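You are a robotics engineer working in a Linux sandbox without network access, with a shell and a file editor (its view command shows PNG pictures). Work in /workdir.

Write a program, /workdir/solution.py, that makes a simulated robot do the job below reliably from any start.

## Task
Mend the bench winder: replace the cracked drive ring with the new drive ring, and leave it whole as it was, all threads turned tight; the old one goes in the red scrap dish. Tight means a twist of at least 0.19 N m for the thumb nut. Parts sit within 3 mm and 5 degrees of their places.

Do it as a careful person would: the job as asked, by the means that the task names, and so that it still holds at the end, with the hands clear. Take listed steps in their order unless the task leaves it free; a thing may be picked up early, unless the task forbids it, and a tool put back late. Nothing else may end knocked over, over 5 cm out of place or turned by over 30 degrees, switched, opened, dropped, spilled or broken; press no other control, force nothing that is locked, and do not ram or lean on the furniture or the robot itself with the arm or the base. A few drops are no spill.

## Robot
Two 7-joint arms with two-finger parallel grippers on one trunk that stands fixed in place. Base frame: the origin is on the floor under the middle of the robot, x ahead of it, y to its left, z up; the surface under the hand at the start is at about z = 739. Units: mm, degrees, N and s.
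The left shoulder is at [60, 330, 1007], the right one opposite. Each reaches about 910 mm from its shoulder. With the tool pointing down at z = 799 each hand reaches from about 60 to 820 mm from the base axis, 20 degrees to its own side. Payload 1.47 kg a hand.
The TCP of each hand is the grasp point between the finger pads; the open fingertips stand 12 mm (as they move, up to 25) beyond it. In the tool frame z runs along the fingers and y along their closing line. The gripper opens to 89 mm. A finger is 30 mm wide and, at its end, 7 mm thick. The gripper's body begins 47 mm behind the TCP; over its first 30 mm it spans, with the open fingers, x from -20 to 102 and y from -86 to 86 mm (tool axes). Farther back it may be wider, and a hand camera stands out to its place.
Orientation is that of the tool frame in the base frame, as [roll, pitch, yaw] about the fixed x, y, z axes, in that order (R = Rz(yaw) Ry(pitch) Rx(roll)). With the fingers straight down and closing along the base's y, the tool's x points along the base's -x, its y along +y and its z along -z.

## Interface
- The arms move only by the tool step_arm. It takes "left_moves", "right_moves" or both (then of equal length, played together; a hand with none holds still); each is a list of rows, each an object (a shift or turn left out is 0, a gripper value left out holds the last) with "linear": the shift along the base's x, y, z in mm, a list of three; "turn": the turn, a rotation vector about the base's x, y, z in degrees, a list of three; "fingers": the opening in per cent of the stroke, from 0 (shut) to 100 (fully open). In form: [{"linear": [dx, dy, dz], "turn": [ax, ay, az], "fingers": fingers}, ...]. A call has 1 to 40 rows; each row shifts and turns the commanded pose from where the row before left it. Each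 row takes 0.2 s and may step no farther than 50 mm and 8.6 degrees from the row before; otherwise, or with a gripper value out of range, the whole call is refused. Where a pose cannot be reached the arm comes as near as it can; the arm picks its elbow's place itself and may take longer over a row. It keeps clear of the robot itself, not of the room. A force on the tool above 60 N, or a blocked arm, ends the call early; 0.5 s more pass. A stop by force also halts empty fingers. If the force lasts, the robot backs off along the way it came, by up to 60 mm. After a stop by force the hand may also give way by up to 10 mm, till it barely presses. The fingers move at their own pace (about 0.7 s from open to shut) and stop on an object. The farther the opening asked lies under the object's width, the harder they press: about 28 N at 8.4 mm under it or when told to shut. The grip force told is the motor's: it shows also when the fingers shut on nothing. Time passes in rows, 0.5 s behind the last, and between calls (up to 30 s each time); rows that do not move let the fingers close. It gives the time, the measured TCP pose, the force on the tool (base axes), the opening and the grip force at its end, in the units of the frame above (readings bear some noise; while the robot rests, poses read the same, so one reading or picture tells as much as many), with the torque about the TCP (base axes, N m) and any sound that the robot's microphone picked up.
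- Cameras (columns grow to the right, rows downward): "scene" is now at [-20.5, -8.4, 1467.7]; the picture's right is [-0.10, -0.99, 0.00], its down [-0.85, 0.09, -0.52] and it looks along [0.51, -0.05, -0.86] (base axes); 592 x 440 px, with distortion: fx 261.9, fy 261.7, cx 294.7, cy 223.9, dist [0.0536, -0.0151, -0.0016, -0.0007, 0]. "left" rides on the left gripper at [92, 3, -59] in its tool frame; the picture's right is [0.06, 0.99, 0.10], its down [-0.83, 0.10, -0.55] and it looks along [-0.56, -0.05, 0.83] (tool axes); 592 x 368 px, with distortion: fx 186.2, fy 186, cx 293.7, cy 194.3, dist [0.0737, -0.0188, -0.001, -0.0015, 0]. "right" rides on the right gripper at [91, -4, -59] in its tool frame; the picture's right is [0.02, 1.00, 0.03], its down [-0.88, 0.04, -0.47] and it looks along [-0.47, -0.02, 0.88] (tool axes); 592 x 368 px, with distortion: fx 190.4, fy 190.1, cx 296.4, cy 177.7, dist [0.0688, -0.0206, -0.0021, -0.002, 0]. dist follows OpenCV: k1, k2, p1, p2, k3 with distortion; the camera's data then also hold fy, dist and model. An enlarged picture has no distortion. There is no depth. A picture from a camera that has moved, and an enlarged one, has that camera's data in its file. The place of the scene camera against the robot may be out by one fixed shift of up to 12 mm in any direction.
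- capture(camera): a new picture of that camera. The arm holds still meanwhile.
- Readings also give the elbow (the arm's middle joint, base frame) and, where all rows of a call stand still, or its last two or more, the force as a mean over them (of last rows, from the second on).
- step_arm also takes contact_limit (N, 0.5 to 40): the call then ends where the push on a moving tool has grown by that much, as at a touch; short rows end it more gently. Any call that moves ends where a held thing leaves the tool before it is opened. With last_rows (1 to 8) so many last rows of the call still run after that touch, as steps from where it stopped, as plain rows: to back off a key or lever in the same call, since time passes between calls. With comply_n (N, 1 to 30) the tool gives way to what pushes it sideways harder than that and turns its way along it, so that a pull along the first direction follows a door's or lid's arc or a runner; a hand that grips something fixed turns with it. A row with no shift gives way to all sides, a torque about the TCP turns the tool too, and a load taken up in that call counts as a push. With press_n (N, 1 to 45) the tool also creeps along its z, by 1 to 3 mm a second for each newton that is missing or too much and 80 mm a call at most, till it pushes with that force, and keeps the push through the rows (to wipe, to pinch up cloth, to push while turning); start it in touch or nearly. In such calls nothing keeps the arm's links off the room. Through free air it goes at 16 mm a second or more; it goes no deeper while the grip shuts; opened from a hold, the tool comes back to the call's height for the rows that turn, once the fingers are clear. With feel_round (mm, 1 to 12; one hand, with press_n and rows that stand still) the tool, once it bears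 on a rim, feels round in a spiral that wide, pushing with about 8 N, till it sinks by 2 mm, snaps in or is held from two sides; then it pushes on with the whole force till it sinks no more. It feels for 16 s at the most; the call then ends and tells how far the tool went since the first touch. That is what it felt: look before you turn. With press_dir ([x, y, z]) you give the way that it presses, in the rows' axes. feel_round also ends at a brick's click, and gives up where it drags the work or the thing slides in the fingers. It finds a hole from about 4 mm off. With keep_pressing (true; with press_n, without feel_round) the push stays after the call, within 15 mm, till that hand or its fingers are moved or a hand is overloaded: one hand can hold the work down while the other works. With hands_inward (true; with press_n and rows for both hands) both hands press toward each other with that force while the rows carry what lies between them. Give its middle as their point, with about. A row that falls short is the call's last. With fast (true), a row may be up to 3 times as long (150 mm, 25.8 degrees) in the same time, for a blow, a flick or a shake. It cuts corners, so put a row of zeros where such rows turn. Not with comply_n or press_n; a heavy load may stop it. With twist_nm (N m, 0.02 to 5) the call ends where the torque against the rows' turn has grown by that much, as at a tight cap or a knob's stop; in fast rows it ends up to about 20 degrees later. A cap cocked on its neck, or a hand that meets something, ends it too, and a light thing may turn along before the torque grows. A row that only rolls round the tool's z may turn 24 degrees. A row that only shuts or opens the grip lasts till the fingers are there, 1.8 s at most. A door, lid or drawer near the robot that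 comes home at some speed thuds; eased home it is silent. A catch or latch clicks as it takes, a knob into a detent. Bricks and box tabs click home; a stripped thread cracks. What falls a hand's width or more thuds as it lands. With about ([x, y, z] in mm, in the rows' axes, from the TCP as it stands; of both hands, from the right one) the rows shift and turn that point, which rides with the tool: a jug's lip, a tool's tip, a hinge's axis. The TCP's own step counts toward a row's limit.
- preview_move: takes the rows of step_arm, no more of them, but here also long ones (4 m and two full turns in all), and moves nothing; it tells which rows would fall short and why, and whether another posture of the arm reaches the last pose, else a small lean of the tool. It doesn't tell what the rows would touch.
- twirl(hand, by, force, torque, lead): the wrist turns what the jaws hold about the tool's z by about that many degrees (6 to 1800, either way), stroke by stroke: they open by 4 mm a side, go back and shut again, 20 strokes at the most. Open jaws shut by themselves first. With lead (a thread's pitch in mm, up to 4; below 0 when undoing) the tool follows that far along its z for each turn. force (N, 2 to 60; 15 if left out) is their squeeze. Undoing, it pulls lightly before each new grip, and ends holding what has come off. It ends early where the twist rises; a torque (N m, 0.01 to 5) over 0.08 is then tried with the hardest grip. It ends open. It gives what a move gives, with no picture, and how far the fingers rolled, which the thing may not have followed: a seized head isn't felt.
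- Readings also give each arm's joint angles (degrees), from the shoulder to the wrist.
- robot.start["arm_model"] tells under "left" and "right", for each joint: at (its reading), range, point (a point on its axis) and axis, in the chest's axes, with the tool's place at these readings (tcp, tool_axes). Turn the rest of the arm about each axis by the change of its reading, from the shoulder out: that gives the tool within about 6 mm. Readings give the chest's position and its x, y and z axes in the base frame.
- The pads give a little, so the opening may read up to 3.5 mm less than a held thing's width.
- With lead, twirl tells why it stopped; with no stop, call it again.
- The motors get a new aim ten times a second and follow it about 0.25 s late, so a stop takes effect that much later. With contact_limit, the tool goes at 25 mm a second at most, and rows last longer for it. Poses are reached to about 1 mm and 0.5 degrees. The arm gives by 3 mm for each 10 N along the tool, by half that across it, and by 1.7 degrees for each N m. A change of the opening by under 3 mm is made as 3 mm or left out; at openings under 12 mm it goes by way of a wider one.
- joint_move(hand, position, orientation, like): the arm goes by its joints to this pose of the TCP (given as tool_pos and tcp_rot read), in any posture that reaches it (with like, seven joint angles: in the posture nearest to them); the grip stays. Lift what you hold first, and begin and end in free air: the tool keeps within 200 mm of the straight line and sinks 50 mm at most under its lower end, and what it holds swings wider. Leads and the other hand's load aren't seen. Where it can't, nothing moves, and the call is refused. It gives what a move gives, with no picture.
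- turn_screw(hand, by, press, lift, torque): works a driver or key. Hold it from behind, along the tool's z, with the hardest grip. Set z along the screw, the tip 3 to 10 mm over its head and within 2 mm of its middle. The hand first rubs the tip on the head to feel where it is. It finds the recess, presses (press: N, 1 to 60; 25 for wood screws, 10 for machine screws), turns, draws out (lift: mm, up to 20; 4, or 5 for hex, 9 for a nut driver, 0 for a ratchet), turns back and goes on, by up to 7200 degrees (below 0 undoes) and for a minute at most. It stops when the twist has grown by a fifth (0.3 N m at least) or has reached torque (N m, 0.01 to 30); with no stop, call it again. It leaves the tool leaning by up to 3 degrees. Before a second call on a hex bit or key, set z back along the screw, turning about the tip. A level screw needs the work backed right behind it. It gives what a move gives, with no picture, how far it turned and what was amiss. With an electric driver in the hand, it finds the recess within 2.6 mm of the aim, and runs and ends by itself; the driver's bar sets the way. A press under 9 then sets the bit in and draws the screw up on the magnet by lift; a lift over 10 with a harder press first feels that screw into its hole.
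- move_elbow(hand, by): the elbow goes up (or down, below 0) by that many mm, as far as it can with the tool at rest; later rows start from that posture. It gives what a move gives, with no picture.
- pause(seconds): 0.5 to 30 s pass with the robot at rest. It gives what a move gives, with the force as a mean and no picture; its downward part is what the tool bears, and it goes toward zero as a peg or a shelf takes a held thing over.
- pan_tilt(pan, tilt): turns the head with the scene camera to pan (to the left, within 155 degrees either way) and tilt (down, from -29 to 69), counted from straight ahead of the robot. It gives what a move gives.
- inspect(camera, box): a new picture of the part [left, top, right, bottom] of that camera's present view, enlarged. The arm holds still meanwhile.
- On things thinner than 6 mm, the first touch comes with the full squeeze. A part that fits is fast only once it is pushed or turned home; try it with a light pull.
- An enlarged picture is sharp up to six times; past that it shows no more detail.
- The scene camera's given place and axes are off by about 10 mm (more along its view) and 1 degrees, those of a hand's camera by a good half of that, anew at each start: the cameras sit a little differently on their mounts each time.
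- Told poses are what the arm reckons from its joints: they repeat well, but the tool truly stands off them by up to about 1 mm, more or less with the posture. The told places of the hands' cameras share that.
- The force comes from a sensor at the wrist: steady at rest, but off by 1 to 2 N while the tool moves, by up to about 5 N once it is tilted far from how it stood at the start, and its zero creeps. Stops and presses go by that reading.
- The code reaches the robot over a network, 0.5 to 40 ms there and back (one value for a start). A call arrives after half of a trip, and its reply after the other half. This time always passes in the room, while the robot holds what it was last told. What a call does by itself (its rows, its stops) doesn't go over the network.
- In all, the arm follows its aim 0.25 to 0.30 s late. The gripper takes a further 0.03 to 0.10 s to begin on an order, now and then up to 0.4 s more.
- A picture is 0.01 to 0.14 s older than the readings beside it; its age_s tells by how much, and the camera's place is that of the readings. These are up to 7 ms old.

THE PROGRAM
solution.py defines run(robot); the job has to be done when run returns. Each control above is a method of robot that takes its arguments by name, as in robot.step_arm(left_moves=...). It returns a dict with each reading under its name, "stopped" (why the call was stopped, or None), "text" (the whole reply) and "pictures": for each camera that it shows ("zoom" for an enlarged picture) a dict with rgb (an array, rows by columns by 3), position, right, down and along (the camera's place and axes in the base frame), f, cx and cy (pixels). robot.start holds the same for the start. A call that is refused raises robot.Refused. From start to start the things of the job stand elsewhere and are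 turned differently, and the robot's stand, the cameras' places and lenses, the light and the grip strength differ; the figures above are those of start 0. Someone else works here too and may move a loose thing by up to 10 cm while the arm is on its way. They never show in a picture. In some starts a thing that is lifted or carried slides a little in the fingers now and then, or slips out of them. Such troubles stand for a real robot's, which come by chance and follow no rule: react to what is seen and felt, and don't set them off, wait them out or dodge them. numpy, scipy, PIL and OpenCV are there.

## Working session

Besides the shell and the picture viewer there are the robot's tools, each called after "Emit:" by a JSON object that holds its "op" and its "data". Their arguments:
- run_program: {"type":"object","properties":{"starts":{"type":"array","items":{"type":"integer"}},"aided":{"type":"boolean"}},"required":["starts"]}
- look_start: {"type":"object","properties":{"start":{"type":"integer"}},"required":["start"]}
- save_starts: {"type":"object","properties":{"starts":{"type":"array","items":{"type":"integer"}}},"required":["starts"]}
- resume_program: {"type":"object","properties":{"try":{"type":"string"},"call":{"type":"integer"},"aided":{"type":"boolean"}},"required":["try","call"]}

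Start 0 reads:
time_s: 0.0
left_tool_pos: [464.3, 264.6, 1029.2]
left_tcp_rot: [180.0, 0.1, -179.9]
left_ft_force: [-0.1, -0.2, 0.0]
left_moment: [0.04, -0.01, 0.0]
left_finger_gap: 88.8
left_finger_force: 0.0
left_joint angles: [96.8, -47.5, -62.9, 117.5, -41.1, 89.1, -135.3]
left_elbow: [129.9, 523.1, 1222.9]
right_tool_pos: [503.9, -81.9, 1017.2]
right_tcp_rot: [180.0, 0.0, -179.9]
right_ft_force: [-0.1, 0.2, 0.1]
right_moment: [-0.03, -0.01, 0.0]
right_finger_gap: 88.8
right_finger_force: 0.1
right_joint angles: [3.4, 6.6, 27.3, 101.5, -3.2, 72.6, -148.6]
right_elbow: [139.0, -301.2, 1293.0]
chest position: [0.1, -0.0, 1007.0]
chest axes: [[1.0, 0.0004, 0.0], [-0.0004, 1.0, 0.0], [0.0, 0.0, 1.0]]
head pan, tilt: [-5.9, 58.9]
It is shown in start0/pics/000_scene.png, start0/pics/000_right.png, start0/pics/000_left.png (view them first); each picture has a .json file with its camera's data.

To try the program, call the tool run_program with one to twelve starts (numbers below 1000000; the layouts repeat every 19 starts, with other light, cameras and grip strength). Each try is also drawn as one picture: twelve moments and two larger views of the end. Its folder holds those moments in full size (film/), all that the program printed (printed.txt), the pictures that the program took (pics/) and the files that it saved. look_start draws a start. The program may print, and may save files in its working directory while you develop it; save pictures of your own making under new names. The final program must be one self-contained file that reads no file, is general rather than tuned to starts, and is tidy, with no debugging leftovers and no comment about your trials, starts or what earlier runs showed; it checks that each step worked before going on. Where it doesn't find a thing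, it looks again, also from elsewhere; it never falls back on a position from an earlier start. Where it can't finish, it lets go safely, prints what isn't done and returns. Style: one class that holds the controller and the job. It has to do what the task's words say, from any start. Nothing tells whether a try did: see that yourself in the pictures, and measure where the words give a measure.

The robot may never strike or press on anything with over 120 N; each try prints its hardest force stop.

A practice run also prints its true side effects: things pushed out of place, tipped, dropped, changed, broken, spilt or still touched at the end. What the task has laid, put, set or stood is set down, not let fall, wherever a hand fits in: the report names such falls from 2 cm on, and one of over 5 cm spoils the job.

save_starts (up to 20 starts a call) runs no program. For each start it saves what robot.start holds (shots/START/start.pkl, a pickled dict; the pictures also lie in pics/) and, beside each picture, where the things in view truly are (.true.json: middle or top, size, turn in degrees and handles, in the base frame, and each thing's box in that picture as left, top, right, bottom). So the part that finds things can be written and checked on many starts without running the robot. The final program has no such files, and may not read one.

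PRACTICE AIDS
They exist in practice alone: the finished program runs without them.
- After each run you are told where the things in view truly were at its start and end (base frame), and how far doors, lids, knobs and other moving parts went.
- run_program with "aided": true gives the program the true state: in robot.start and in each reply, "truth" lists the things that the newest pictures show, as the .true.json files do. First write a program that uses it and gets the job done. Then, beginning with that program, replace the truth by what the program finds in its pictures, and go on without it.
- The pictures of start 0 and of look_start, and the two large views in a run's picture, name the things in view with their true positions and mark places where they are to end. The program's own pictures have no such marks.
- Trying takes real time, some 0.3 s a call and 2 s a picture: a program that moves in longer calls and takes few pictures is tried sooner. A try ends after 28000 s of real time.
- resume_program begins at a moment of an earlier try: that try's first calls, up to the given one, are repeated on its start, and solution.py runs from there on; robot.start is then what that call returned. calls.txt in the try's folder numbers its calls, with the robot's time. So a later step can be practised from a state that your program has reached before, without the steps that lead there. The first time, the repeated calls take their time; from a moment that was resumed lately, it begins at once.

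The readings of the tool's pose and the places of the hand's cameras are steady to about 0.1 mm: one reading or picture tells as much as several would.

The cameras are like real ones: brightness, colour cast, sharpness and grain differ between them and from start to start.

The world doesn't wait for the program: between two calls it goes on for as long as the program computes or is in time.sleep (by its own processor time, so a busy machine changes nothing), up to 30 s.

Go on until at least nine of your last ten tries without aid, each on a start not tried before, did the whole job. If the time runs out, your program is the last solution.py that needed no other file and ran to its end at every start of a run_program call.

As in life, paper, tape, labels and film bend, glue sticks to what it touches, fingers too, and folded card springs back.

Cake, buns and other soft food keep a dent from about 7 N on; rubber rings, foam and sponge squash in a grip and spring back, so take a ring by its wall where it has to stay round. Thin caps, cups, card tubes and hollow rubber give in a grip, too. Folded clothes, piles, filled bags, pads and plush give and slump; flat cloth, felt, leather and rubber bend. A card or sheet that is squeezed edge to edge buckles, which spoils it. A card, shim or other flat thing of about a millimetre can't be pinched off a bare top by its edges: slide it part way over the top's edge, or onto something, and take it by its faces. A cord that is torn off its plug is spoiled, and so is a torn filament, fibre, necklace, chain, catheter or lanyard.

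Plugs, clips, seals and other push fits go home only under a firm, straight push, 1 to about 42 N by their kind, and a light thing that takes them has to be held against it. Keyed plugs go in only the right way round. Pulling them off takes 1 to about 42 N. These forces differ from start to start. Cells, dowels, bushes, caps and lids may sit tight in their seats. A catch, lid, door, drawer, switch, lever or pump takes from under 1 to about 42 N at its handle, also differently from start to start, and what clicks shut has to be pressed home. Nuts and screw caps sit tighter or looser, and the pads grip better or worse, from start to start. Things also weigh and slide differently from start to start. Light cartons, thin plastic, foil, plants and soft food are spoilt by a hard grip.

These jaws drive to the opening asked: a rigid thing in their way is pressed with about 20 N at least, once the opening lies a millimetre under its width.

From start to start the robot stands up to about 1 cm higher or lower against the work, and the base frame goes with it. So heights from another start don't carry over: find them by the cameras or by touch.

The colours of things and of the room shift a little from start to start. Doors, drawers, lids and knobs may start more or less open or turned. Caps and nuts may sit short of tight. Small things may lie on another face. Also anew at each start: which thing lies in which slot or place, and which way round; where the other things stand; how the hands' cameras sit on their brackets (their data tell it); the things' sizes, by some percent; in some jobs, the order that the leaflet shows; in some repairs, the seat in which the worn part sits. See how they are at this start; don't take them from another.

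```bash
cd /workdir; ls -laR . | head -50; cat start0/pics/*.json; nproc; python3 -V
```

```text
.:
total 16
drwxr-xr-x  4 agent agent 4096 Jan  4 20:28 .
drwxr-xr-x 22 root  root  4096 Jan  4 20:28 ..
drwxr-xr-x  2 agent agent 4096 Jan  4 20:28 pics
drwxr-xr-x  3 agent agent 4096 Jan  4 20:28 start0

./pics:
total 8
drwxr-xr-x 2 agent agent 4096 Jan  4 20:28 .
drwxr-xr-x 4 agent agent 4096 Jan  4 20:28 ..

./start0:
total 12
drwxr-xr-x 3 agent agent 4096 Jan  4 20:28 .
drwxr-xr-x 4 agent agent 4096 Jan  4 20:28 ..
drwxr-xr-x 2 agent agent 4096 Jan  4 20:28 pics

./start0/pics:
total 880
drwxr-xr-x 2 agent agent   4096 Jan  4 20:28 .
drwxr-xr-x 3 agent agent   4096 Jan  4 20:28 ..
-rw-r--r-- 1 agent agent    276 Jan  1  1970 000_left.json
-rw-r--r-- 1 agent agent 268914 Jan  1  1970 000_left.png
-rw-r--r-- 1 agent agent    273 Jan  1  1970 000_right.json
-rw-r--r-- 1 agent agent 275043 Jan  1  1970 000_right.png
-rw-r--r-- 1 agent agent    275 Jan  1  1970 000_scene.json
-rw-r--r-- 1 agent agent 331202 Jan  1  1970 000_scene.png
{"position": [373.1, 267.1, 1089.1], "right": [-0.0608, 0.9934, -0.0977], "down": [0.8265, 0.105, 0.5531], "along": [0.5597, -0.0471, -0.8274], "f": 186.2, "cx": 293.7, "cy": 194.3, "fy": 186.0, "dist": [0.0737, -0.0188, -0.001, -0.0015, 0], "model": "radial", "age_s": 0.046}{"position": [411.4, -85.5, 1075.0], "right": [-0.0255, 0.9991, -0.033], "down": [0.8809, 0.038, 0.4719], "along": [0.4727, -0.017, -0.881], "f": 190.4, "cx": 296.4, "cy": 177.7, "fy": 190.1, "dist": [0.0688, -0.0206, -0.0021, -0.002, 0], "model": "radial", "age_s": 0.037}{"position": [-20.5, -8.4, 1467.7], "right": [-0.1029, -0.9947, 0.0], "down": [-0.8515, 0.0881, -0.5169], "along": [0.5142, -0.0532, -0.856], "f": 261.9, "cx": 294.7, "cy": 223.9, "fy": 261.7, "dist": [0.0536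, -0.0151, -0.0016, -0.0007, 0], "model": "radial", "age_s": 0.047}2
Python 3.13.15
```

View /workdir/start0/pics/000_scene.png

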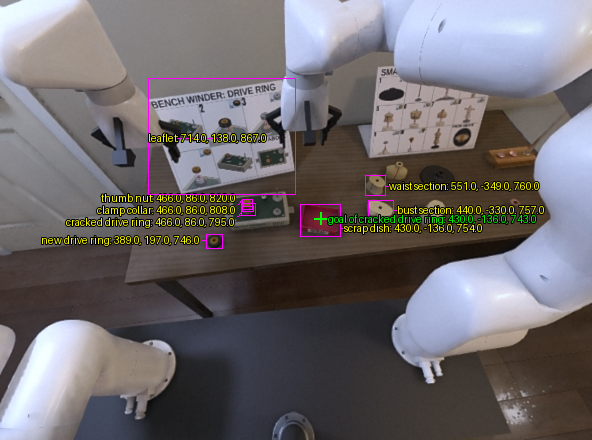

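View /workdir/start0/pics/000_right.png

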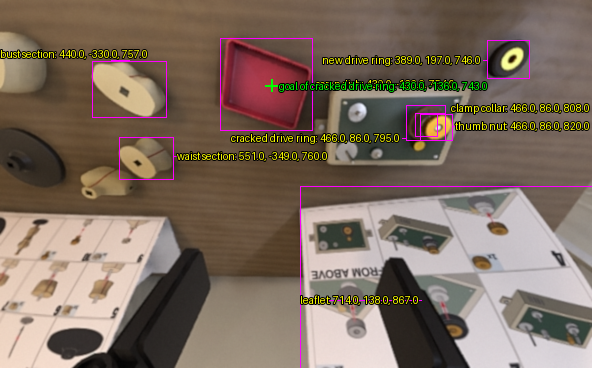

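View /workdir/start0/pics/000_left.png

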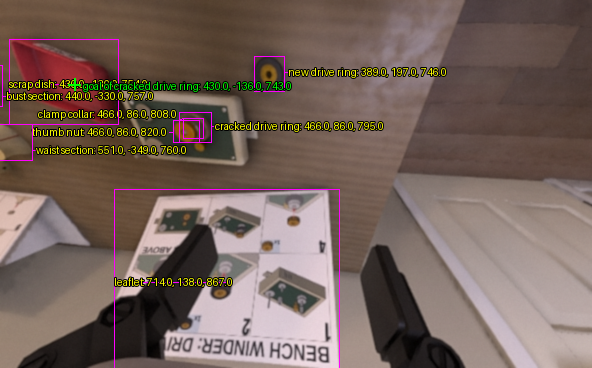

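Emit:
{"op": "save_starts", "data": {"starts": [0,1,2,3,4,5,6,7,8,9,10,11,12,13,14,15,16,17,18,19]}}

```text
shots/0: start.pkl, pics/000_scene.true.json, pics/000_right.true.json, pics/000_left.true.json
shots/1: start.pkl, pics/000_scene.true.json, pics/000_right.true.json, pics/000_left.true.json
shots/2: start.pkl, pics/000_scene.true.json, pics/000_right.true.json, pics/000_left.true.json
shots/3: start.pkl, pics/000_scene.true.json, pics/000_right.true.json, pics/000_left.true.json
shots/4: start.pkl, pics/000_scene.true.json, pics/000_right.true.json, pics/000_left.true.json
shots/5: start.pkl, pics/000_scene.true.json, pics/000_right.true.json, pics/000_left.true.json
shots/6: start.pkl, pics/000_scene.true.json, pics/000_right.true.json, pics/000_left.true.json
shots/7: start.pkl, pics/000_scene.true.json, pics/000_right.true.json, pics/000_left.true.json
shots/8: start.pkl, pics/000_scene.true.json, pics/000_right.true.json, pics/000_left.true.json
shots/9: start.pkl, pics/000_scene.true.json, pics/000_right.true.json, pics/000_left.true.json
shots/10: start.pkl, pics/000_scene.true.json, pics/000_right.true.json, pics/000_left.true.json
shots/11: start.pkl, pics/000_scene.true.json, pics/000_right.true.json, pics/000_left.true.json
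shots/12: start.pkl, pics/000_scene.true.json, pics/000_right.true.json, pics/000_left.true.json
shots/13: start.pkl, pics/000_scene.true.json, pics/000_right.true.json, pics/000_left.true.json
shots/14: start.pkl, pics/000_scene.true.json, pics/000_right.true.json, pics/000_left.true.json
shots/15: start.pkl, pics/000_scene.true.json, pics/000_right.true.json, pics/000_left.true.json
shots/16: start.pkl, pics/000_scene.true.json, pics/000_right.true.json, pics/000_left.true.json
shots/17: start.pkl, pics/000_scene.true.json, pics/000_right.true.json, pics/000_left.true.json
shots/18: start.pkl, pics/000_scene.true.json, pics/000_right.true.json, pics/000_left.true.json
shots/19: start.pkl, pics/000_scene.true.json, pics/000_right.true.json, pics/000_left.true.json
```

```bash
cd /workdir; ls -R shots | head -30; cat shots/0/pics/*scene*.true.json
```

```text
shots:
0
1
10
11
12
13
14
15
16
17
18
19
2
3
4
5
6
7
8
9

shots/0:
pics
start.pkl

shots/0/pics:
000_left.json
000_left.png
000_left.true.json
{"time_s": 0.0, "things": [{"name": "new drive ring", "centre": [389.0, 197.0, 746.0], "size": [44.0, 44.0, 13.0], "yaw": 134.0, "tilt": 0, "foot_top_z": [739.0, 752.0], "box": [206, 234, 222, 248]}, {"name": "clamp collar", "centre": [466.0, 86.0, 808.0], "size": [29.0, 29.0, 11.0], "yaw": -88.0, "tilt": 0, "foot_top_z": [802.0, 814.0], "box": [242, 206, 253, 211]}, {"name": "thumb nut", "centre": [466.0, 86.0, 820.0], "size": [28.0, 28.0, 12.0], "yaw": -88.0, "tilt": 0, "foot_top_z": [814.0, 826.0], "box": [242, 199, 252, 209]}, {"name": "cracked drive ring", "centre": [466.0, 86.0, 795.0], "size": [44.0, 44.0, 13.0], "yaw": -88.0, "tilt": 0, "foot_top_z": [789.0, 802.0], "box": [241, 203, 255, 215]}, {"name": "red scrap dish", "top": [430.0, -136.0, 743.0], "size": [106.0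, 78.0], "yaw": -105.0}, {"name": "scrap dish", "centre": [430.0, -136.0, 754.0], "size": [117.0, 88.0, 30.0], "yaw": -105.0, "tilt": 0, "foot_top_z": [739.0, 769.0], "box": [300, 204, 340, 236]}, {"name": "leaflet", "centre": [714.0, 138.0, 867.0], "size": [404.0, 185.0, 255.0], "yaw": -80.0, "tilt": 0, "foot_top_z": [739.0, 994.0], "box": [148, 78, 295, 194]}, {"name": "bust section", "centre": [440.0, -330.0, 757.0], "size": [78.0, 54.0, 36.0], "yaw": -127.0, "tilt": 0, "foot_top_z": [739.0, 775.0], "box": [368, 200, 393, 221]}, {"name": "waist section", "centre": [551.0, -349.0, 760.0], "size": [66.0, 45.0, 41.0], "yaw": -151.0, "tilt": 0, "foot_top_z": [739.0, 780.0], "box": [365, 175, 385, 195]}]}
```

```bash
cd /workdir; cat > /tmp/t.py <<'E'
import json,glob,pickle
for s in range(20):
    th={}
    for c in ['scene','left','right']:
        for t in json.load(open(f'shots/{s}/pics/000_{c}.true.json'))['things']:
            th.setdefault(t['name'],t)
    d=pickle.load(open(f'shots/{s}/start.pkl','rb'))
    print('==',s,d['left_tool_pos'],d['right_tool_pos'],d.get('head pan, tilt'))
    for n,t in th.items():
        print('   ',n,t.get('centre',t.get('top')),t['size'],t['yaw'],t.get('tilt'),t.get('foot_top_z'))
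print({k:v for k,v in d.items() if k!='pictures'})
print({k:{a:b for a,b in v.items() if a!='rgb'} for k,v in d['pictures'].items()})
E
python3 /tmp/t.py
```

```text
== 0 [464.3, 264.6, 1029.2] [503.9, -81.9, 1017.2] [-5.9, 58.9]
    new drive ring [389.0, 197.0, 746.0] [44.0, 44.0, 13.0] 134.0 0 [739.0, 752.0]
    clamp collar [466.0, 86.0, 808.0] [29.0, 29.0, 11.0] -88.0 0 [802.0, 814.0]
    thumb nut [466.0, 86.0, 820.0] [28.0, 28.0, 12.0] -88.0 0 [814.0, 826.0]
    cracked drive ring [466.0, 86.0, 795.0] [44.0, 44.0, 13.0] -88.0 0 [789.0, 802.0]
    red scrap dish [430.0, -136.0, 743.0] [106.0, 78.0] -105.0 None None
    scrap dish [430.0, -136.0, 754.0] [117.0, 88.0, 30.0] -105.0 0 [739.0, 769.0]
    leaflet [714.0, 138.0, 867.0] [404.0, 185.0, 255.0] -80.0 0 [739.0, 994.0]
    bust section [440.0, -330.0, 757.0] [78.0, 54.0, 36.0] -127.0 0 [739.0, 775.0]
    waist section [551.0, -349.0, 760.0] [66.0, 45.0, 41.0] -151.0 0 [739.0, 780.0]
== 1 [390.8, 248.0, 1101.9] [460.5, -46.9, 1117.0] [9.9, 55.3]
    new drive ring [499.0, 251.0, 744.0] [41.0, 41.0, 13.0] 43.0 0 [738.0, 751.0]
    clamp collar [503.0, 124.0, 803.0] [27.0, 27.0, 11.0] -91.0 0 [797.0, 808.0]
    thumb nut [503.0, 124.0, 814.0] [26.0, 26.0, 12.0] -91.0 0 [808.0, 820.0]
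    cracked drive ring [503.0, 124.0, 791.0] [41.0, 41.0, 13.0] -91.0 0 [785.0, 797.0]
    red scrap dish [454.0, -91.0, 742.0] [106.0, 76.0] -100.0 None None
    scrap dish [454.0, -91.0, 753.0] [116.0, 86.0, 30.0] -100.0 0 [738.0, 768.0]
    leaflet [722.0, 87.0, 881.0] [453.0, 208.0, 286.0] -84.0 0 [738.0, 1024.0]
    bust section [508.0, -304.0, 757.0] [76.0, 53.0, 39.0] -105.0 0 [738.0, 777.0]
== 2 [397.8, 237.0, 1069.6] [355.1, -164.7, 1120.5] [0.4, 46.3]
    new drive ring [606.0, 169.0, 755.0] [39.0, 39.0, 12.0] -79.0 0 [749.0, 761.0]
    clamp collar [695.0, 62.0, 811.0] [26.0, 26.0, 10.0] -93.0 0 [806.0, 817.0]
    thumb nut [695.0, 62.0, 822.0] [25.0, 25.0, 11.0] -93.0 0 [817.0, 828.0]
    cracked drive ring [695.0, 62.0, 800.0] [39.0, 39.0, 12.0] -93.0 0 [794.0, 806.0]
    red scrap dish [642.0, -167.0, 753.0] [101.0, 75.0] -93.0 None None
== 3 [372.0, 122.0, 1112.9] [425.1, -182.7, 1078.6] [-8.8, 57.5]
    new drive ring [362.0, 113.0, 753.0] [42.0, 42.0, 13.0] 150.0 0 [746.0, 759.0]
    clamp collar [477.0, -18.0, 812.0] [28.0, 28.0, 11.0] -90.0 0 [807.0, 818.0]
    thumb nut [477.0, -18.0, 823.0] [27.0, 27.0, 12.0] -90.0 0 [818.0, 829.0]
    cracked drive ring [477.0, -18.0, 800.0] [42.0, 42.0, 13.0] -90.0 0 [794.0, 807.0]
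    red scrap dish [421.0, -243.0, 750.0] [103.0, 79.0] -72.0 None None
    scrap dish [421.0, -243.0, 760.0] [113.0, 88.0, 27.0] -72.0 0 [746.0, 774.0]
    leaflet [687.0, -97.0, 875.0] [406.0, 186.0, 257.0] -86.0 0 [746.0, 1003.0]
    bust section [424.0, -390.0, 764.0] [80.0, 56.0, 36.0] -123.0 0 [746.0, 782.0]
== 4 [421.7, 190.2, 1058.0] [440.4, -141.2, 1046.6] [0.9, 56.7]
    new drive ring [411.0, 247.0, 746.0] [41.0, 41.0, 13.0] -22.0 0 [740.0, 753.0]
    clamp collar [465.0, 72.0, 804.0] [27.0, 27.0, 11.0] -91.0 0 [799.0, 810.0]
    thumb nut [465.0, 72.0, 815.0] [26.0, 26.0, 12.0] -91.0 0 [810.0, 821.0]
    cracked drive ring [465.0, 72.0, 793.0] [41.0, 41.0, 13.0] -91.0 0 [786.0, 799.0]
    red scrap dish [393.0, -163.0, 744.0] [94.0, 86.0] -103.0 None None
    scrap dish [393.0, -163.0, 754.0] [103.0, 97.0, 28.0] -103.0 0 [740.0, 768.0]
    bust section [388.0, -327.0, 758.0] [75.0, 52.0, 37.0] -95.0 0 [740.0, 777.0]
    leaflet [697.0, 169.0, 873.0] [420.0, 193.0, 265.0] -91.0 0 [740.0, 1006.0]
    waist section [591.0, -317.0, 763.0] [69.0, 48.0, 46.0] -61.0 0 [740.0, 786.0]
    hip section [425.0, -466.0, 764.0] [84.0, 56.0, 48.0] -137.0 0 [740.0, 788.0]
== 5 [410.4, 214.3, 1068.5] [372.4, -121.8, 1069.9] [10.1, 55.8]
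    new drive ring [460.0, 296.0, 749.0] [43.0, 43.0, 13.0] -23.0 0 [742.0, 756.0]
    clamp collar [526.0, 60.0, 810.0] [29.0, 29.0, 11.0] -95.0 0 [805.0, 816.0]
    thumb nut [526.0, 60.0, 822.0] [28.0, 28.0, 12.0] -95.0 0 [816.0, 828.0]
    cracked drive ring [526.0, 60.0, 798.0] [43.0, 43.0, 13.0] -95.0 0 [791.0, 805.0]
    red scrap dish [453.0, -170.0, 746.0] [102.0, 79.0] -113.0 None None
    scrap dish [453.0, -170.0, 756.0] [113.0, 89.0, 27.0] -113.0 0 [742.0, 769.0]
    bust section [417.0, -382.0, 762.0] [70.0, 49.0, 40.0] -136.0 0 [742.0, 782.0]
== 6 [445.4, 294.6, 1023.9] [432.6, -164.1, 1013.0] [-8.2, 43.3]
    new drive ring [543.0, 204.0, 741.0] [43.0, 43.0, 13.0] 92.0 0 [734.0, 748.0]
    clamp collar [554.0, 71.0, 803.0] [29.0, 29.0, 11.0] -94.0 0 [797.0, 808.0]
    thumb nut [554.0, 71.0, 815.0] [28.0, 28.0, 12.0] -94.0 0 [808.0, 821.0]
    cracked drive ring [554.0, 71.0, 790.0] [43.0, 43.0, 13.0] -94.0 0 [784.0, 797.0]
    red scrap dish [509.0, -172.0, 738.0] [104.0, 85.0] -92.0 None None
    scrap dish [509.0, -172.0, 748.0] [115.0, 96.0, 28.0] -92.0 0 [734.0, 762.0]
    bust section [423.0, -386.0, 752.0] [79.0, 55.0, 36.0] -105.0 0 [734.0, 770.0]
    waist section [568.0, -381.0, 755.0] [73.0, 50.0, 42.0] -81.0 0 [734.0, 776.0]
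    leaflet [772.0, -35.0, 876.0] [448.0, 205.0, 283.0] -90.0 0 [734.0, 1017.0]
    shoulder section [602.0, -473.0, 762.0] [70.0, 42.0, 56.0] -97.0 0 [734.0, 790.0]
== 7 [374.6, 271.8, 1089.4] [450.4, -108.5, 1051.8] [16.7, 61.1]
    new drive ring [471.0, 340.0, 750.0] [43.0, 43.0, 13.0] 128.0 0 [744.0, 757.0]
    clamp collar [380.0, 88.0, 811.0] [28.0, 28.0, 11.0] -92.0 0 [806.0, 817.0]
    thumb nut [380.0, 88.0, 823.0] [27.0, 27.0, 12.0] -92.0 0 [817.0, 829.0]
    cracked drive ring [380.0, 88.0, 799.0] [43.0, 43.0, 13.0] -92.0 0 [792.0, 806.0]
    red scrap dish [333.0, -138.0, 748.0] [96.0, 75.0] -89.0 None None
    leaflet [594.0, -22.0, 869.0] [396.0, 181.0, 250.0] -94.0 0 [744.0, 994.0]
    scrap dish [333.0, -138.0, 759.0] [106.0, 84.0, 29.0] -89.0 0 [744.0, 773.0]
    waist section [436.0, -325.0, 766.0] [70.0, 48.0, 44.0] -96.0 0 [744.0, 787.0]
    bust section [327.0, -313.0, 763.0] [72.0, 50.0, 39.0] -96.0 0 [744.0, 783.0]
== 8 [441.4, 275.3, 1028.3] [436.4, -154.0, 1055.0] [-5.7, 56.9]
    new drive ring [372.0, 113.0, 756.0] [39.0, 39.0, 12.0] -123.0 0 [750.0, 762.0]
    clamp collar [481.0, 96.0, 812.0] [26.0, 26.0, 10.0] -87.0 0 [807.0, 817.0]
    thumb nut [481.0, 96.0, 822.0] [25.0, 25.0, 11.0] -87.0 0 [817.0, 828.0]
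    cracked drive ring [481.0, 96.0, 801.0] [39.0, 39.0, 12.0] -87.0 0 [794.0, 807.0]
    red scrap dish [460.0, -126.0, 754.0] [95.0, 74.0] -84.0 None None
    scrap dish [460.0, -126.0, 764.0] [104.0, 83.0, 28.0] -84.0 0 [750.0, 778.0]
    bust section [505.0, -330.0, 768.0] [81.0, 56.0, 35.0] -96.0 0 [750.0, 785.0]
    leaflet [679.0, 53.0, 877.0] [404.0, 185.0, 255.0] -91.0 0 [750.0, 1005.0]
    waist section [588.0, -393.0, 772.0] [69.0, 48.0, 44.0] -51.0 0 [750.0, 794.0]
    hip section [436.0, -485.0, 771.0] [84.0, 56.0, 43.0] -110.0 0 [750.0, 793.0]
== 9 [388.2, 252.4, 1079.0] [514.2, -39.8, 1040.9] [2.1, 61.0]
    new drive ring [364.0, 333.0, 754.0] [44.0, 44.0, 14.0] -141.0 0 [747.0, 761.0]
    clamp collar [353.0, 90.0, 816.0] [29.0, 29.0, 11.0] -89.0 0 [811.0, 822.0]
    thumb nut [353.0, 90.0, 828.0] [28.0, 28.0, 13.0] -89.0 0 [822.0, 835.0]
    cracked drive ring [353.0, 90.0, 804.0] [44.0, 44.0, 14.0] -89.0 0 [797.0, 811.0]
    red scrap dish [320.0, -169.0, 751.0] [92.0, 87.0] -89.0 None None
    leaflet [610.0, 80.0, 873.0] [400.0, 184.0, 253.0] -79.0 0 [747.0, 1000.0]
    scrap dish [320.0, -169.0, 760.0] [102.0, 97.0, 26.0] -89.0 0 [747.0, 773.0]
    waist section [479.0, -311.0, 770.0] [70.0, 48.0, 46.0] -139.0 0 [747.0, 793.0]
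    bust section [354.0, -343.0, 765.0] [77.0, 53.0, 36.0] -121.0 0 [747.0, 783.0]
== 10 [407.3, 219.9, 1090.7] [443.4, -130.3, 1058.0] [1.0, 58.0]
    new drive ring [473.0, 154.0, 748.0] [45.0, 45.0, 14.0] -108.0 0 [741.0, 755.0]
    clamp collar [426.0, 45.0, 812.0] [30.0, 30.0, 12.0] -94.0 0 [806.0, 818.0]
    thumb nut [426.0, 45.0, 825.0] [29.0, 29.0, 13.0] -94.0 0 [818.0, 831.0]
    cracked drive ring [426.0, 45.0, 800.0] [45.0, 45.0, 14.0] -94.0 0 [793.0, 806.0]
    red scrap dish [378.0, -179.0, 745.0] [99.0, 76.0] -97.0 None None
    scrap dish [378.0, -179.0, 755.0] [108.0, 85.0, 28.0] -97.0 0 [741.0, 769.0]
    bust section [378.0, -337.0, 761.0] [70.0, 49.0, 39.0] -71.0 0 [741.0, 780.0]
    leaflet [704.0, 59.0, 873.0] [416.0, 191.0, 263.0] -86.0 0 [741.0, 1004.0]
    waist section [541.0, -379.0, 762.0] [72.0, 50.0, 42.0] -121.0 0 [741.0, 784.0]
== 11 [406.3, 297.1, 1047.4] [387.1, -58.7, 1076.6] [5.1, 53.1]
    new drive ring [596.0, 243.0, 750.0] [41.0, 41.0, 13.0] -137.0 0 [744.0, 757.0]
    clamp collar [487.0, 156.0, 809.0] [28.0, 28.0, 11.0] -83.0 0 [804.0, 815.0]
    thumb nut [487.0, 156.0, 821.0] [27.0, 27.0, 12.0] -83.0 0 [815.0, 827.0]
    cracked drive ring [487.0, 156.0, 798.0] [41.0, 41.0, 13.0] -83.0 0 [791.0, 804.0]
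    red scrap dish [465.0, -72.0, 748.0] [103.0, 75.0] -74.0 None None
    scrap dish [465.0, -72.0, 758.0] [113.0, 84.0, 27.0] -74.0 0 [744.0, 771.0]
    bust section [549.0, -290.0, 761.0] [71.0, 49.0, 34.0] -47.0 0 [744.0, 778.0]
    leaflet [773.0, 165.0, 868.0] [392.0, 180.0, 247.0] -79.0 0 [744.0, 991.0]
== 12 [401.5, 230.7, 1048.6] [441.4, -138.6, 1010.4] [-1.7, 56.0]
    new drive ring [457.0, 183.0, 742.0] [44.0, 44.0, 14.0] 84.0 0 [735.0, 748.0]
    clamp collar [455.0, 58.0, 804.0] [29.0, 29.0, 11.0] -84.0 0 [798.0, 810.0]
    thumb nut [455.0, 58.0, 816.0] [28.0, 28.0, 13.0] -84.0 0 [810.0, 822.0]
    cracked drive ring [455.0, 58.0, 792.0] [44.0, 44.0, 14.0] -84.0 0 [785.0, 799.0]
    red scrap dish [439.0, -180.0, 739.0] [93.0, 79.0] -102.0 None None
    scrap dish [439.0, -180.0, 750.0] [103.0, 89.0, 30.0] -102.0 0 [735.0, 765.0]
    bust section [429.0, -338.0, 752.0] [75.0, 52.0, 35.0] -85.0 0 [735.0, 770.0]
    leaflet [731.0, 16.0, 863.0] [404.0, 185.0, 255.0] -94.0 0 [735.0, 990.0]
    waist section [559.0, -409.0, 758.0] [68.0, 47.0, 46.0] -45.0 0 [735.0, 781.0]
    hip section [516.0, -500.0, 756.0] [89.0, 59.0, 42.0] -92.0 0 [735.0, 777.0]
== 13 [419.0, 319.1, 1033.2] [389.7, -31.4, 1099.3] [1.4, 61.1]
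    new drive ring [305.0, 250.0, 740.0] [39.0, 39.0, 12.0] 137.0 0 [734.0, 746.0]
    clamp collar [423.0, 152.0, 796.0] [26.0, 26.0, 10.0] -86.0 0 [791.0, 801.0]
    thumb nut [423.0, 152.0, 806.0] [25.0, 25.0, 11.0] -86.0 0 [801.0, 812.0]
    cracked drive ring [423.0, 152.0, 784.0] [39.0, 39.0, 12.0] -86.0 0 [778.0, 791.0]
    red scrap dish [412.0, -84.0, 738.0] [100.0, 83.0] -95.0 None None
    leaflet [651.0, 181.0, 857.0] [392.0, 180.0, 247.0] -65.0 0 [734.0, 981.0]
    scrap dish [412.0, -84.0, 748.0] [110.0, 93.0, 28.0] -95.0 0 [734.0, 762.0]
    bust section [376.0, -289.0, 752.0] [78.0, 54.0, 37.0] -52.0 0 [734.0, 771.0]
    waist section [487.0, -295.0, 756.0] [66.0, 45.0, 44.0] -70.0 0 [734.0, 778.0]
== 14 [449.1, 112.0, 1052.8] [337.2, -200.4, 1118.7] [-15.8, 61.7]
    new drive ring [349.0, 96.0, 749.0] [44.0, 44.0, 14.0] 176.0 0 [742.0, 756.0]
    clamp collar [383.0, -17.0, 811.0] [29.0, 29.0, 11.0] -93.0 0 [806.0, 817.0]
    thumb nut [383.0, -17.0, 823.0] [28.0, 28.0, 12.0] -93.0 0 [817.0, 829.0]
    cracked drive ring [383.0, -17.0, 799.0] [44.0, 44.0, 14.0] -93.0 0 [792.0, 806.0]
    red scrap dish [346.0, -258.0, 746.0] [95.0, 83.0] -93.0 None None
    leaflet [612.0, 34.0, 875.0] [421.0, 193.0, 266.0] -106.0 0 [742.0, 1008.0]
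    scrap dish [346.0, -258.0, 757.0] [105.0, 93.0, 29.0] -93.0 0 [742.0, 772.0]
    bust section [366.0, -413.0, 760.0] [80.0, 55.0, 35.0] -121.0 0 [742.0, 777.0]
    waist section [485.0, -399.0, 762.0] [66.0, 45.0, 40.0] -56.0 0 [742.0, 782.0]
== 15 [428.4, 175.5, 1019.6] [429.4, -172.7, 1013.9] [-1.9, 46.0]
    new drive ring [720.0, 201.0, 741.0] [39.0, 39.0, 12.0] -160.0 0 [734.0, 747.0]
    clamp collar [695.0, 53.0, 796.0] [26.0, 26.0, 10.0] -87.0 0 [791.0, 801.0]
    thumb nut [695.0, 53.0, 807.0] [25.0, 25.0, 11.0] -87.0 0 [801.0, 813.0]
    cracked drive ring [695.0, 53.0, 785.0] [39.0, 39.0, 12.0] -87.0 0 [779.0, 791.0]
    red scrap dish [669.0, -214.0, 739.0] [95.0, 75.0] -92.0 None None
    scrap dish [669.0, -214.0, 749.0] [105.0, 84.0, 29.0] -92.0 0 [734.0, 764.0]
    bust section [614.0, -372.0, 754.0] [70.0, 49.0, 40.0] -93.0 0 [734.0, 774.0]
== 16 [420.7, 192.4, 1043.3] [422.6, -188.8, 1036.7] [-14.5, 58.6]
    new drive ring [476.0, 145.0, 750.0] [40.0, 40.0, 12.0] -92.0 0 [744.0, 757.0]
    clamp collar [425.0, 3.0, 808.0] [27.0, 27.0, 10.0] -91.0 0 [802.0, 813.0]
    thumb nut [425.0, 3.0, 819.0] [26.0, 26.0, 11.0] -91.0 0 [813.0, 824.0]
    cracked drive ring [425.0, 3.0, 796.0] [40.0, 40.0, 12.0] -91.0 0 [790.0, 802.0]
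    red scrap dish [357.0, -245.0, 748.0] [107.0, 80.0] -110.0 None None
    scrap dish [357.0, -245.0, 758.0] [117.0, 90.0, 28.0] -110.0 0 [744.0, 773.0]
    leaflet [679.0, -132.0, 886.0] [447.0, 205.0, 282.0] -93.0 0 [744.0, 1027.0]
    waist section [493.0, -408.0, 767.0] [69.0, 47.0, 45.0] -117.0 0 [744.0, 790.0]
    bust section [403.0, -418.0, 762.0] [72.0, 50.0, 35.0] -100.0 0 [744.0, 780.0]
    shoulder section [493.0, -538.0, 771.0] [76.0, 46.0, 53.0] -81.0 0 [744.0, 797.0]
== 17 [371.8, 122.4, 1095.3] [410.4, -214.3, 1049.7] [-12.7, 61.5]
    new drive ring [323.0, 93.0, 748.0] [42.0, 42.0, 13.0] 37.0 0 [742.0, 755.0]
    clamp collar [376.0, -13.0, 809.0] [28.0, 28.0, 11.0] -93.0 0 [804.0, 815.0]
    thumb nut [376.0, -13.0, 821.0] [27.0, 27.0, 12.0] -93.0 0 [815.0, 827.0]
    cracked drive ring [376.0, -13.0, 797.0] [42.0, 42.0, 13.0] -93.0 0 [790.0, 804.0]
    red scrap dish [341.0, -250.0, 746.0] [98.0, 83.0] -78.0 None None
    leaflet [574.0, -141.0, 882.0] [444.0, 204.0, 281.0] -95.0 0 [742.0, 1023.0]
    scrap dish [341.0, -250.0, 757.0] [107.0, 94.0, 30.0] -78.0 0 [742.0, 771.0]
    waist section [410.0, -416.0, 765.0] [65.0, 45.0, 46.0] -62.0 0 [742.0, 788.0]
    bust section [288.0, -385.0, 761.0] [79.0, 55.0, 38.0] -105.0 0 [742.0, 780.0]
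    shoulder section [490.0, -523.0, 769.0] [77.0, 46.0, 55.0] -123.0 0 [742.0, 797.0]
    hip section [347.0, -532.0, 765.0] [82.0, 55.0, 47.0] -116.0 0 [742.0, 789.0]
== 18 [461.1, 41.2, 1001.7] [380.0, -263.1, 1110.4] [-14.2, 56.3]
    new drive ring [455.0, 44.0, 755.0] [44.0, 44.0, 13.0] 152.0 0 [749.0, 762.0]
    clamp collar [441.0, -69.0, 817.0] [29.0, 29.0, 11.0] -97.0 0 [812.0, 823.0]
    thumb nut [441.0, -69.0, 829.0] [28.0, 28.0, 12.0] -97.0 0 [823.0, 836.0]
    cracked drive ring [441.0, -69.0, 805.0] [44.0, 44.0, 13.0] -97.0 0 [798.0, 812.0]
    red scrap dish [374.0, -321.0, 752.0] [94.0, 79.0] -84.0 None None
    leaflet [634.0, -92.0, 888.0] [440.0, 202.0, 278.0] -97.0 0 [749.0, 1027.0]
    scrap dish [374.0, -321.0, 762.0] [103.0, 89.0, 27.0] -84.0 0 [749.0, 776.0]
    bust section [314.0, -456.0, 768.0] [77.0, 54.0, 39.0] -39.0 0 [749.0, 787.0]
    waist section [429.0, -485.0, 769.0] [72.0, 49.0, 40.0] -145.0 0 [749.0, 789.0]
== 19 [379.3, 264.6, 1120.2] [440.6, -142.5, 1018.2] [8.5, 57.9]
    new drive ring [389.0, 197.0, 746.0] [44.0, 44.0, 13.0] 134.0 0 [739.0, 752.0]
    clamp collar [466.0, 86.0, 808.0] [29.0, 29.0, 11.0] -88.0 0 [802.0, 814.0]
    thumb nut [466.0, 86.0, 820.0] [28.0, 28.0, 12.0] -88.0 0 [814.0, 826.0]
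    cracked drive ring [466.0, 86.0, 795.0] [44.0, 44.0, 13.0] -88.0 0 [789.0, 802.0]
    red scrap dish [430.0, -136.0, 743.0] [106.0, 78.0] -105.0 None None
    scrap dish [430.0, -136.0, 754.0] [117.0, 88.0, 30.0] -105.0 0 [739.0, 769.0]
    bust section [440.0, -330.0, 757.0] [78.0, 54.0, 36.0] -127.0 0 [739.0, 775.0]
    waist section [551.0, -349.0, 760.0] [66.0, 45.0, 41.0] -151.0 0 [739.0, 780.0]
    shoulder section [605.0, -438.0, 766.0] [71.0, 43.0, 54.0] -109.0 0 [739.0, 793.0]
    leaflet [714.0, 138.0, 867.0] [404.0, 185.0, 255.0] -80.0 0 [739.0, 994.0]
    hip section [414.0, -496.0, 763.0] [83.0, 56.0, 48.0] -35.0 0 [739.0, 787.0]
{'stopped': None, 'text': 'time_s: 0.0\nleft_tool_pos: [379.3, 264.6, 1120.2]\nleft_tcp_rot: [-180.0, 0.0, 179.9]\nleft_ft_force: [0.0, -0.1, 0.2]\nleft_moment: [0.02, 0.0, 0.0]\nleft_finger_gap: 88.8\nleft_finger_force: 0.1\nleft_joint angles: [68.4, -39.4, -36.3, 117.1, -22.2, 95.9, -143.7]\nleft_elbow: [33.0, 483.9, 1259.8]\nright_tool_pos: [440.6, -142.5, 1018.2]\nright_tcp_rot: [180.0, 0.0, 179.9]\nright_ft_force: [-0.1, 0.0, 0.2]\nright_moment: [0.01, -0.01, 0.0]\nright_finger_gap: 88.8\nright_finger_force: 0.1\nright_joint angles: [65.1, -12.8, -35.5, 119.4, -7.8, 71.3, -147.1]\nright_elbow: [77.8, -364.0, 1302.0]\nchest position: [0.1, -0.0, 1007.1]\nchest axes: [[1.0, 0.0, 0.0], [0.0, 1.0, 0.0], [0.0, 0.0, 1.0]]\nhead pan, tilt: [8.5, 57.9]', 'time_s': 0.0, 'left_tool_pos': [379.3, 264.6, 1120.2], 'left_tcp_rot': [-180.0, 0.0, 179.9], 'left_ft_force': [0.0, -0.1, 0.2], 'left_moment': [0.02, 0.0, 0.0], 'left_finger_gap': 88.8, 'left_finger_force': 0.1, 'left_joint angles': [68.4, -39.4, -36.3, 117.1, -22.2, 95.9, -143.7], 'left_elbow': [33.0, 483.9, 1259.8], 'right_tool_pos': [440.6, -142.5, 1018.2], 'right_tcp_rot': [180.0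, 0.0, 179.9], 'right_ft_force': [-0.1, 0.0, 0.2], 'right_moment': [0.01, -0.01, 0.0], 'right_finger_gap': 88.8, 'right_finger_force': 0.1, 'right_joint angles': [65.1, -12.8, -35.5, 119.4, -7.8, 71.3, -147.1], 'right_elbow': [77.8, -364.0, 1302.0], 'chest position': [0.1, -0.0, 1007.1], 'chest axes': [[1.0, 0.0, 0.0], [0.0, 1.0, 0.0], [0.0, 0.0, 1.0]], 'head pan, tilt': [8.5, 57.9], 'arm_model': {'left': {'at': [68.41, -39.4, -36.33, 117.14, -22.2, 95.9, -143.67], 'range': [[-175.0, 175.0], [-116.0, 118.0], [-175.0, 175.0], [-3.0, 181.0], [-175.0, 175.0], [-95.0, 178.0], [-175.0, 175.0]], 'point': [[60.0, 330.0, 0.0], [60.0, 330.0, 0.0], [-8.4, 502.9, 226.4], [32.5, 484.0, 253.3], [318.2, 309.7, 359.7], [318.2, 309.7, 359.7], [379.3, 264.6, 262.7]], 'axis': [[0.0, 0.0, -1.0], [0.9299, 0.3679, 0.0], [0.2335, -0.5902, -0.7728], [0.5807, 0.7221, -0.376], [-0.8006, 0.5904, -0.1025], [0.5936, 0.8048, -0.0002], [0.0004, -0.0001, 1.0]], 'slides': [False, False, False, False, False, False, False], 'tcp': [379.3, 264.6, 112.9], 'tool_axes': [[-1.0, 0.0015, 0.0004], [0.0015, 1.0, 0.0001], [-0.0004, 0.0001, -1.0]]}, 'right': {'at': [65.11, -12.84, -35.49, 119.37, -7.82, 71.35, -147.08], 'range': [[-175.0, 175.0], [-116.0, 118.0], [-175.0, 175.0], [-3.0, 181.0], [-175.0, 175.0], [-95.0, 178.0], [-175.0, 175.0]], 'point': [[60.0, -330.0, 0.0], [60.0, -330.0, 0.0], [32.6, -389.0, 285.7], [77.8, -364.1, 295.2], [376.8, -183.7, 258.1], [376.8, -183.7, 258.1], [440.6, -142.6, 161.1]], 'axis': [[0.0, 0.0, 1.0], [-0.9071, 0.4209, 0.0], [-0.0935, -0.2015, 0.975], [-0.5004, 0.8561, 0.129], [0.796, 0.5135, -0.3205], [-0.5421, 0.8403, 0.0], [-0.0007, -0.0004, -1.0]], 'slides': [False, False, False, False, False, False, False], 'tcp': [440.5, -142.6, 11.3], 'tool_axes': [[-1.0, 0.0016, 0.0007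], [0.0016, 1.0, -0.0004], [-0.0007, -0.0004, -1.0]]}}}
{'scene': {'position': array([ -19.6,   12.4, 1469.1]), 'right': array([ 0.1485, -0.9889,  0.    ]), 'down': array([-0.8379, -0.1259, -0.5311]), 'along': array([ 0.5252,  0.0789, -0.8473]), 'f': 254.1, 'cx': 289.5, 'cy': 219.7, 'fy': 253.3, 'dist': array([ 0.0203, -0.0094, -0.    , -0.    ,  0.    ]), 'model': 'radial', 'age_s': 0.091}, 'right': {'position': array([ 346.8, -146.3, 1075.8]), 'right': array([ 0.069 ,  0.9968, -0.0391]), 'down': array([ 0.8538, -0.0387,  0.5193]), 'along': array([ 0.5161, -0.0692, -0.8538]), 'f': 179.7, 'cx': 303.3, 'cy': 180.3, 'fy': 179.5, 'dist': array([ 0.042 , -0.0051, -0.0019,  0.0019,  0.    ]), 'model': 'radial', 'age_s': 0.109}, 'left': {'position': array([ 295. ,  267.6, 1177.6]), 'right': array([0.0381, 0.9986, 0.0371]), 'down': array([ 0.8217, -0.0525,  0.5675]), 'along': array([ 0.5687,  0.0088, -0.8225]), 'f': 180.5, 'cx': 301.6, 'cy': 188.2, 'fy': 180.2, 'dist': array([ 0.0901, -0.0231,  0.0003,  0.0012,  0.    ]), 'model': 'radial', 'age_s': 0.09}}
```

```bash
cd /workdir; mkdir -p my; cat > /tmp/m.py <<'E'
import pickle,numpy as np,cv2
for k in range(2):
    ims=[]
    for s in range(k*10,k*10+10):
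        d=pickle.load(open(f'shots/{s}/start.pkl','rb'))
        im=np.ascontiguousarray(d['pictures']['scene']['rgb'][40:320,:,::-1])
        cv2.putText(im,str(s),(5,25),0,1,(0,255,255),2)
        ims.append(im)
    ims+= [ims[0]*0]*2
    cv2.imwrite(f'my/scenes{k}.png',np.vstack([np.hstack(ims[i*3:i*3+3]) for i in range(4)]))
E
python3 /tmp/m.py
```

```text
(no output)
```

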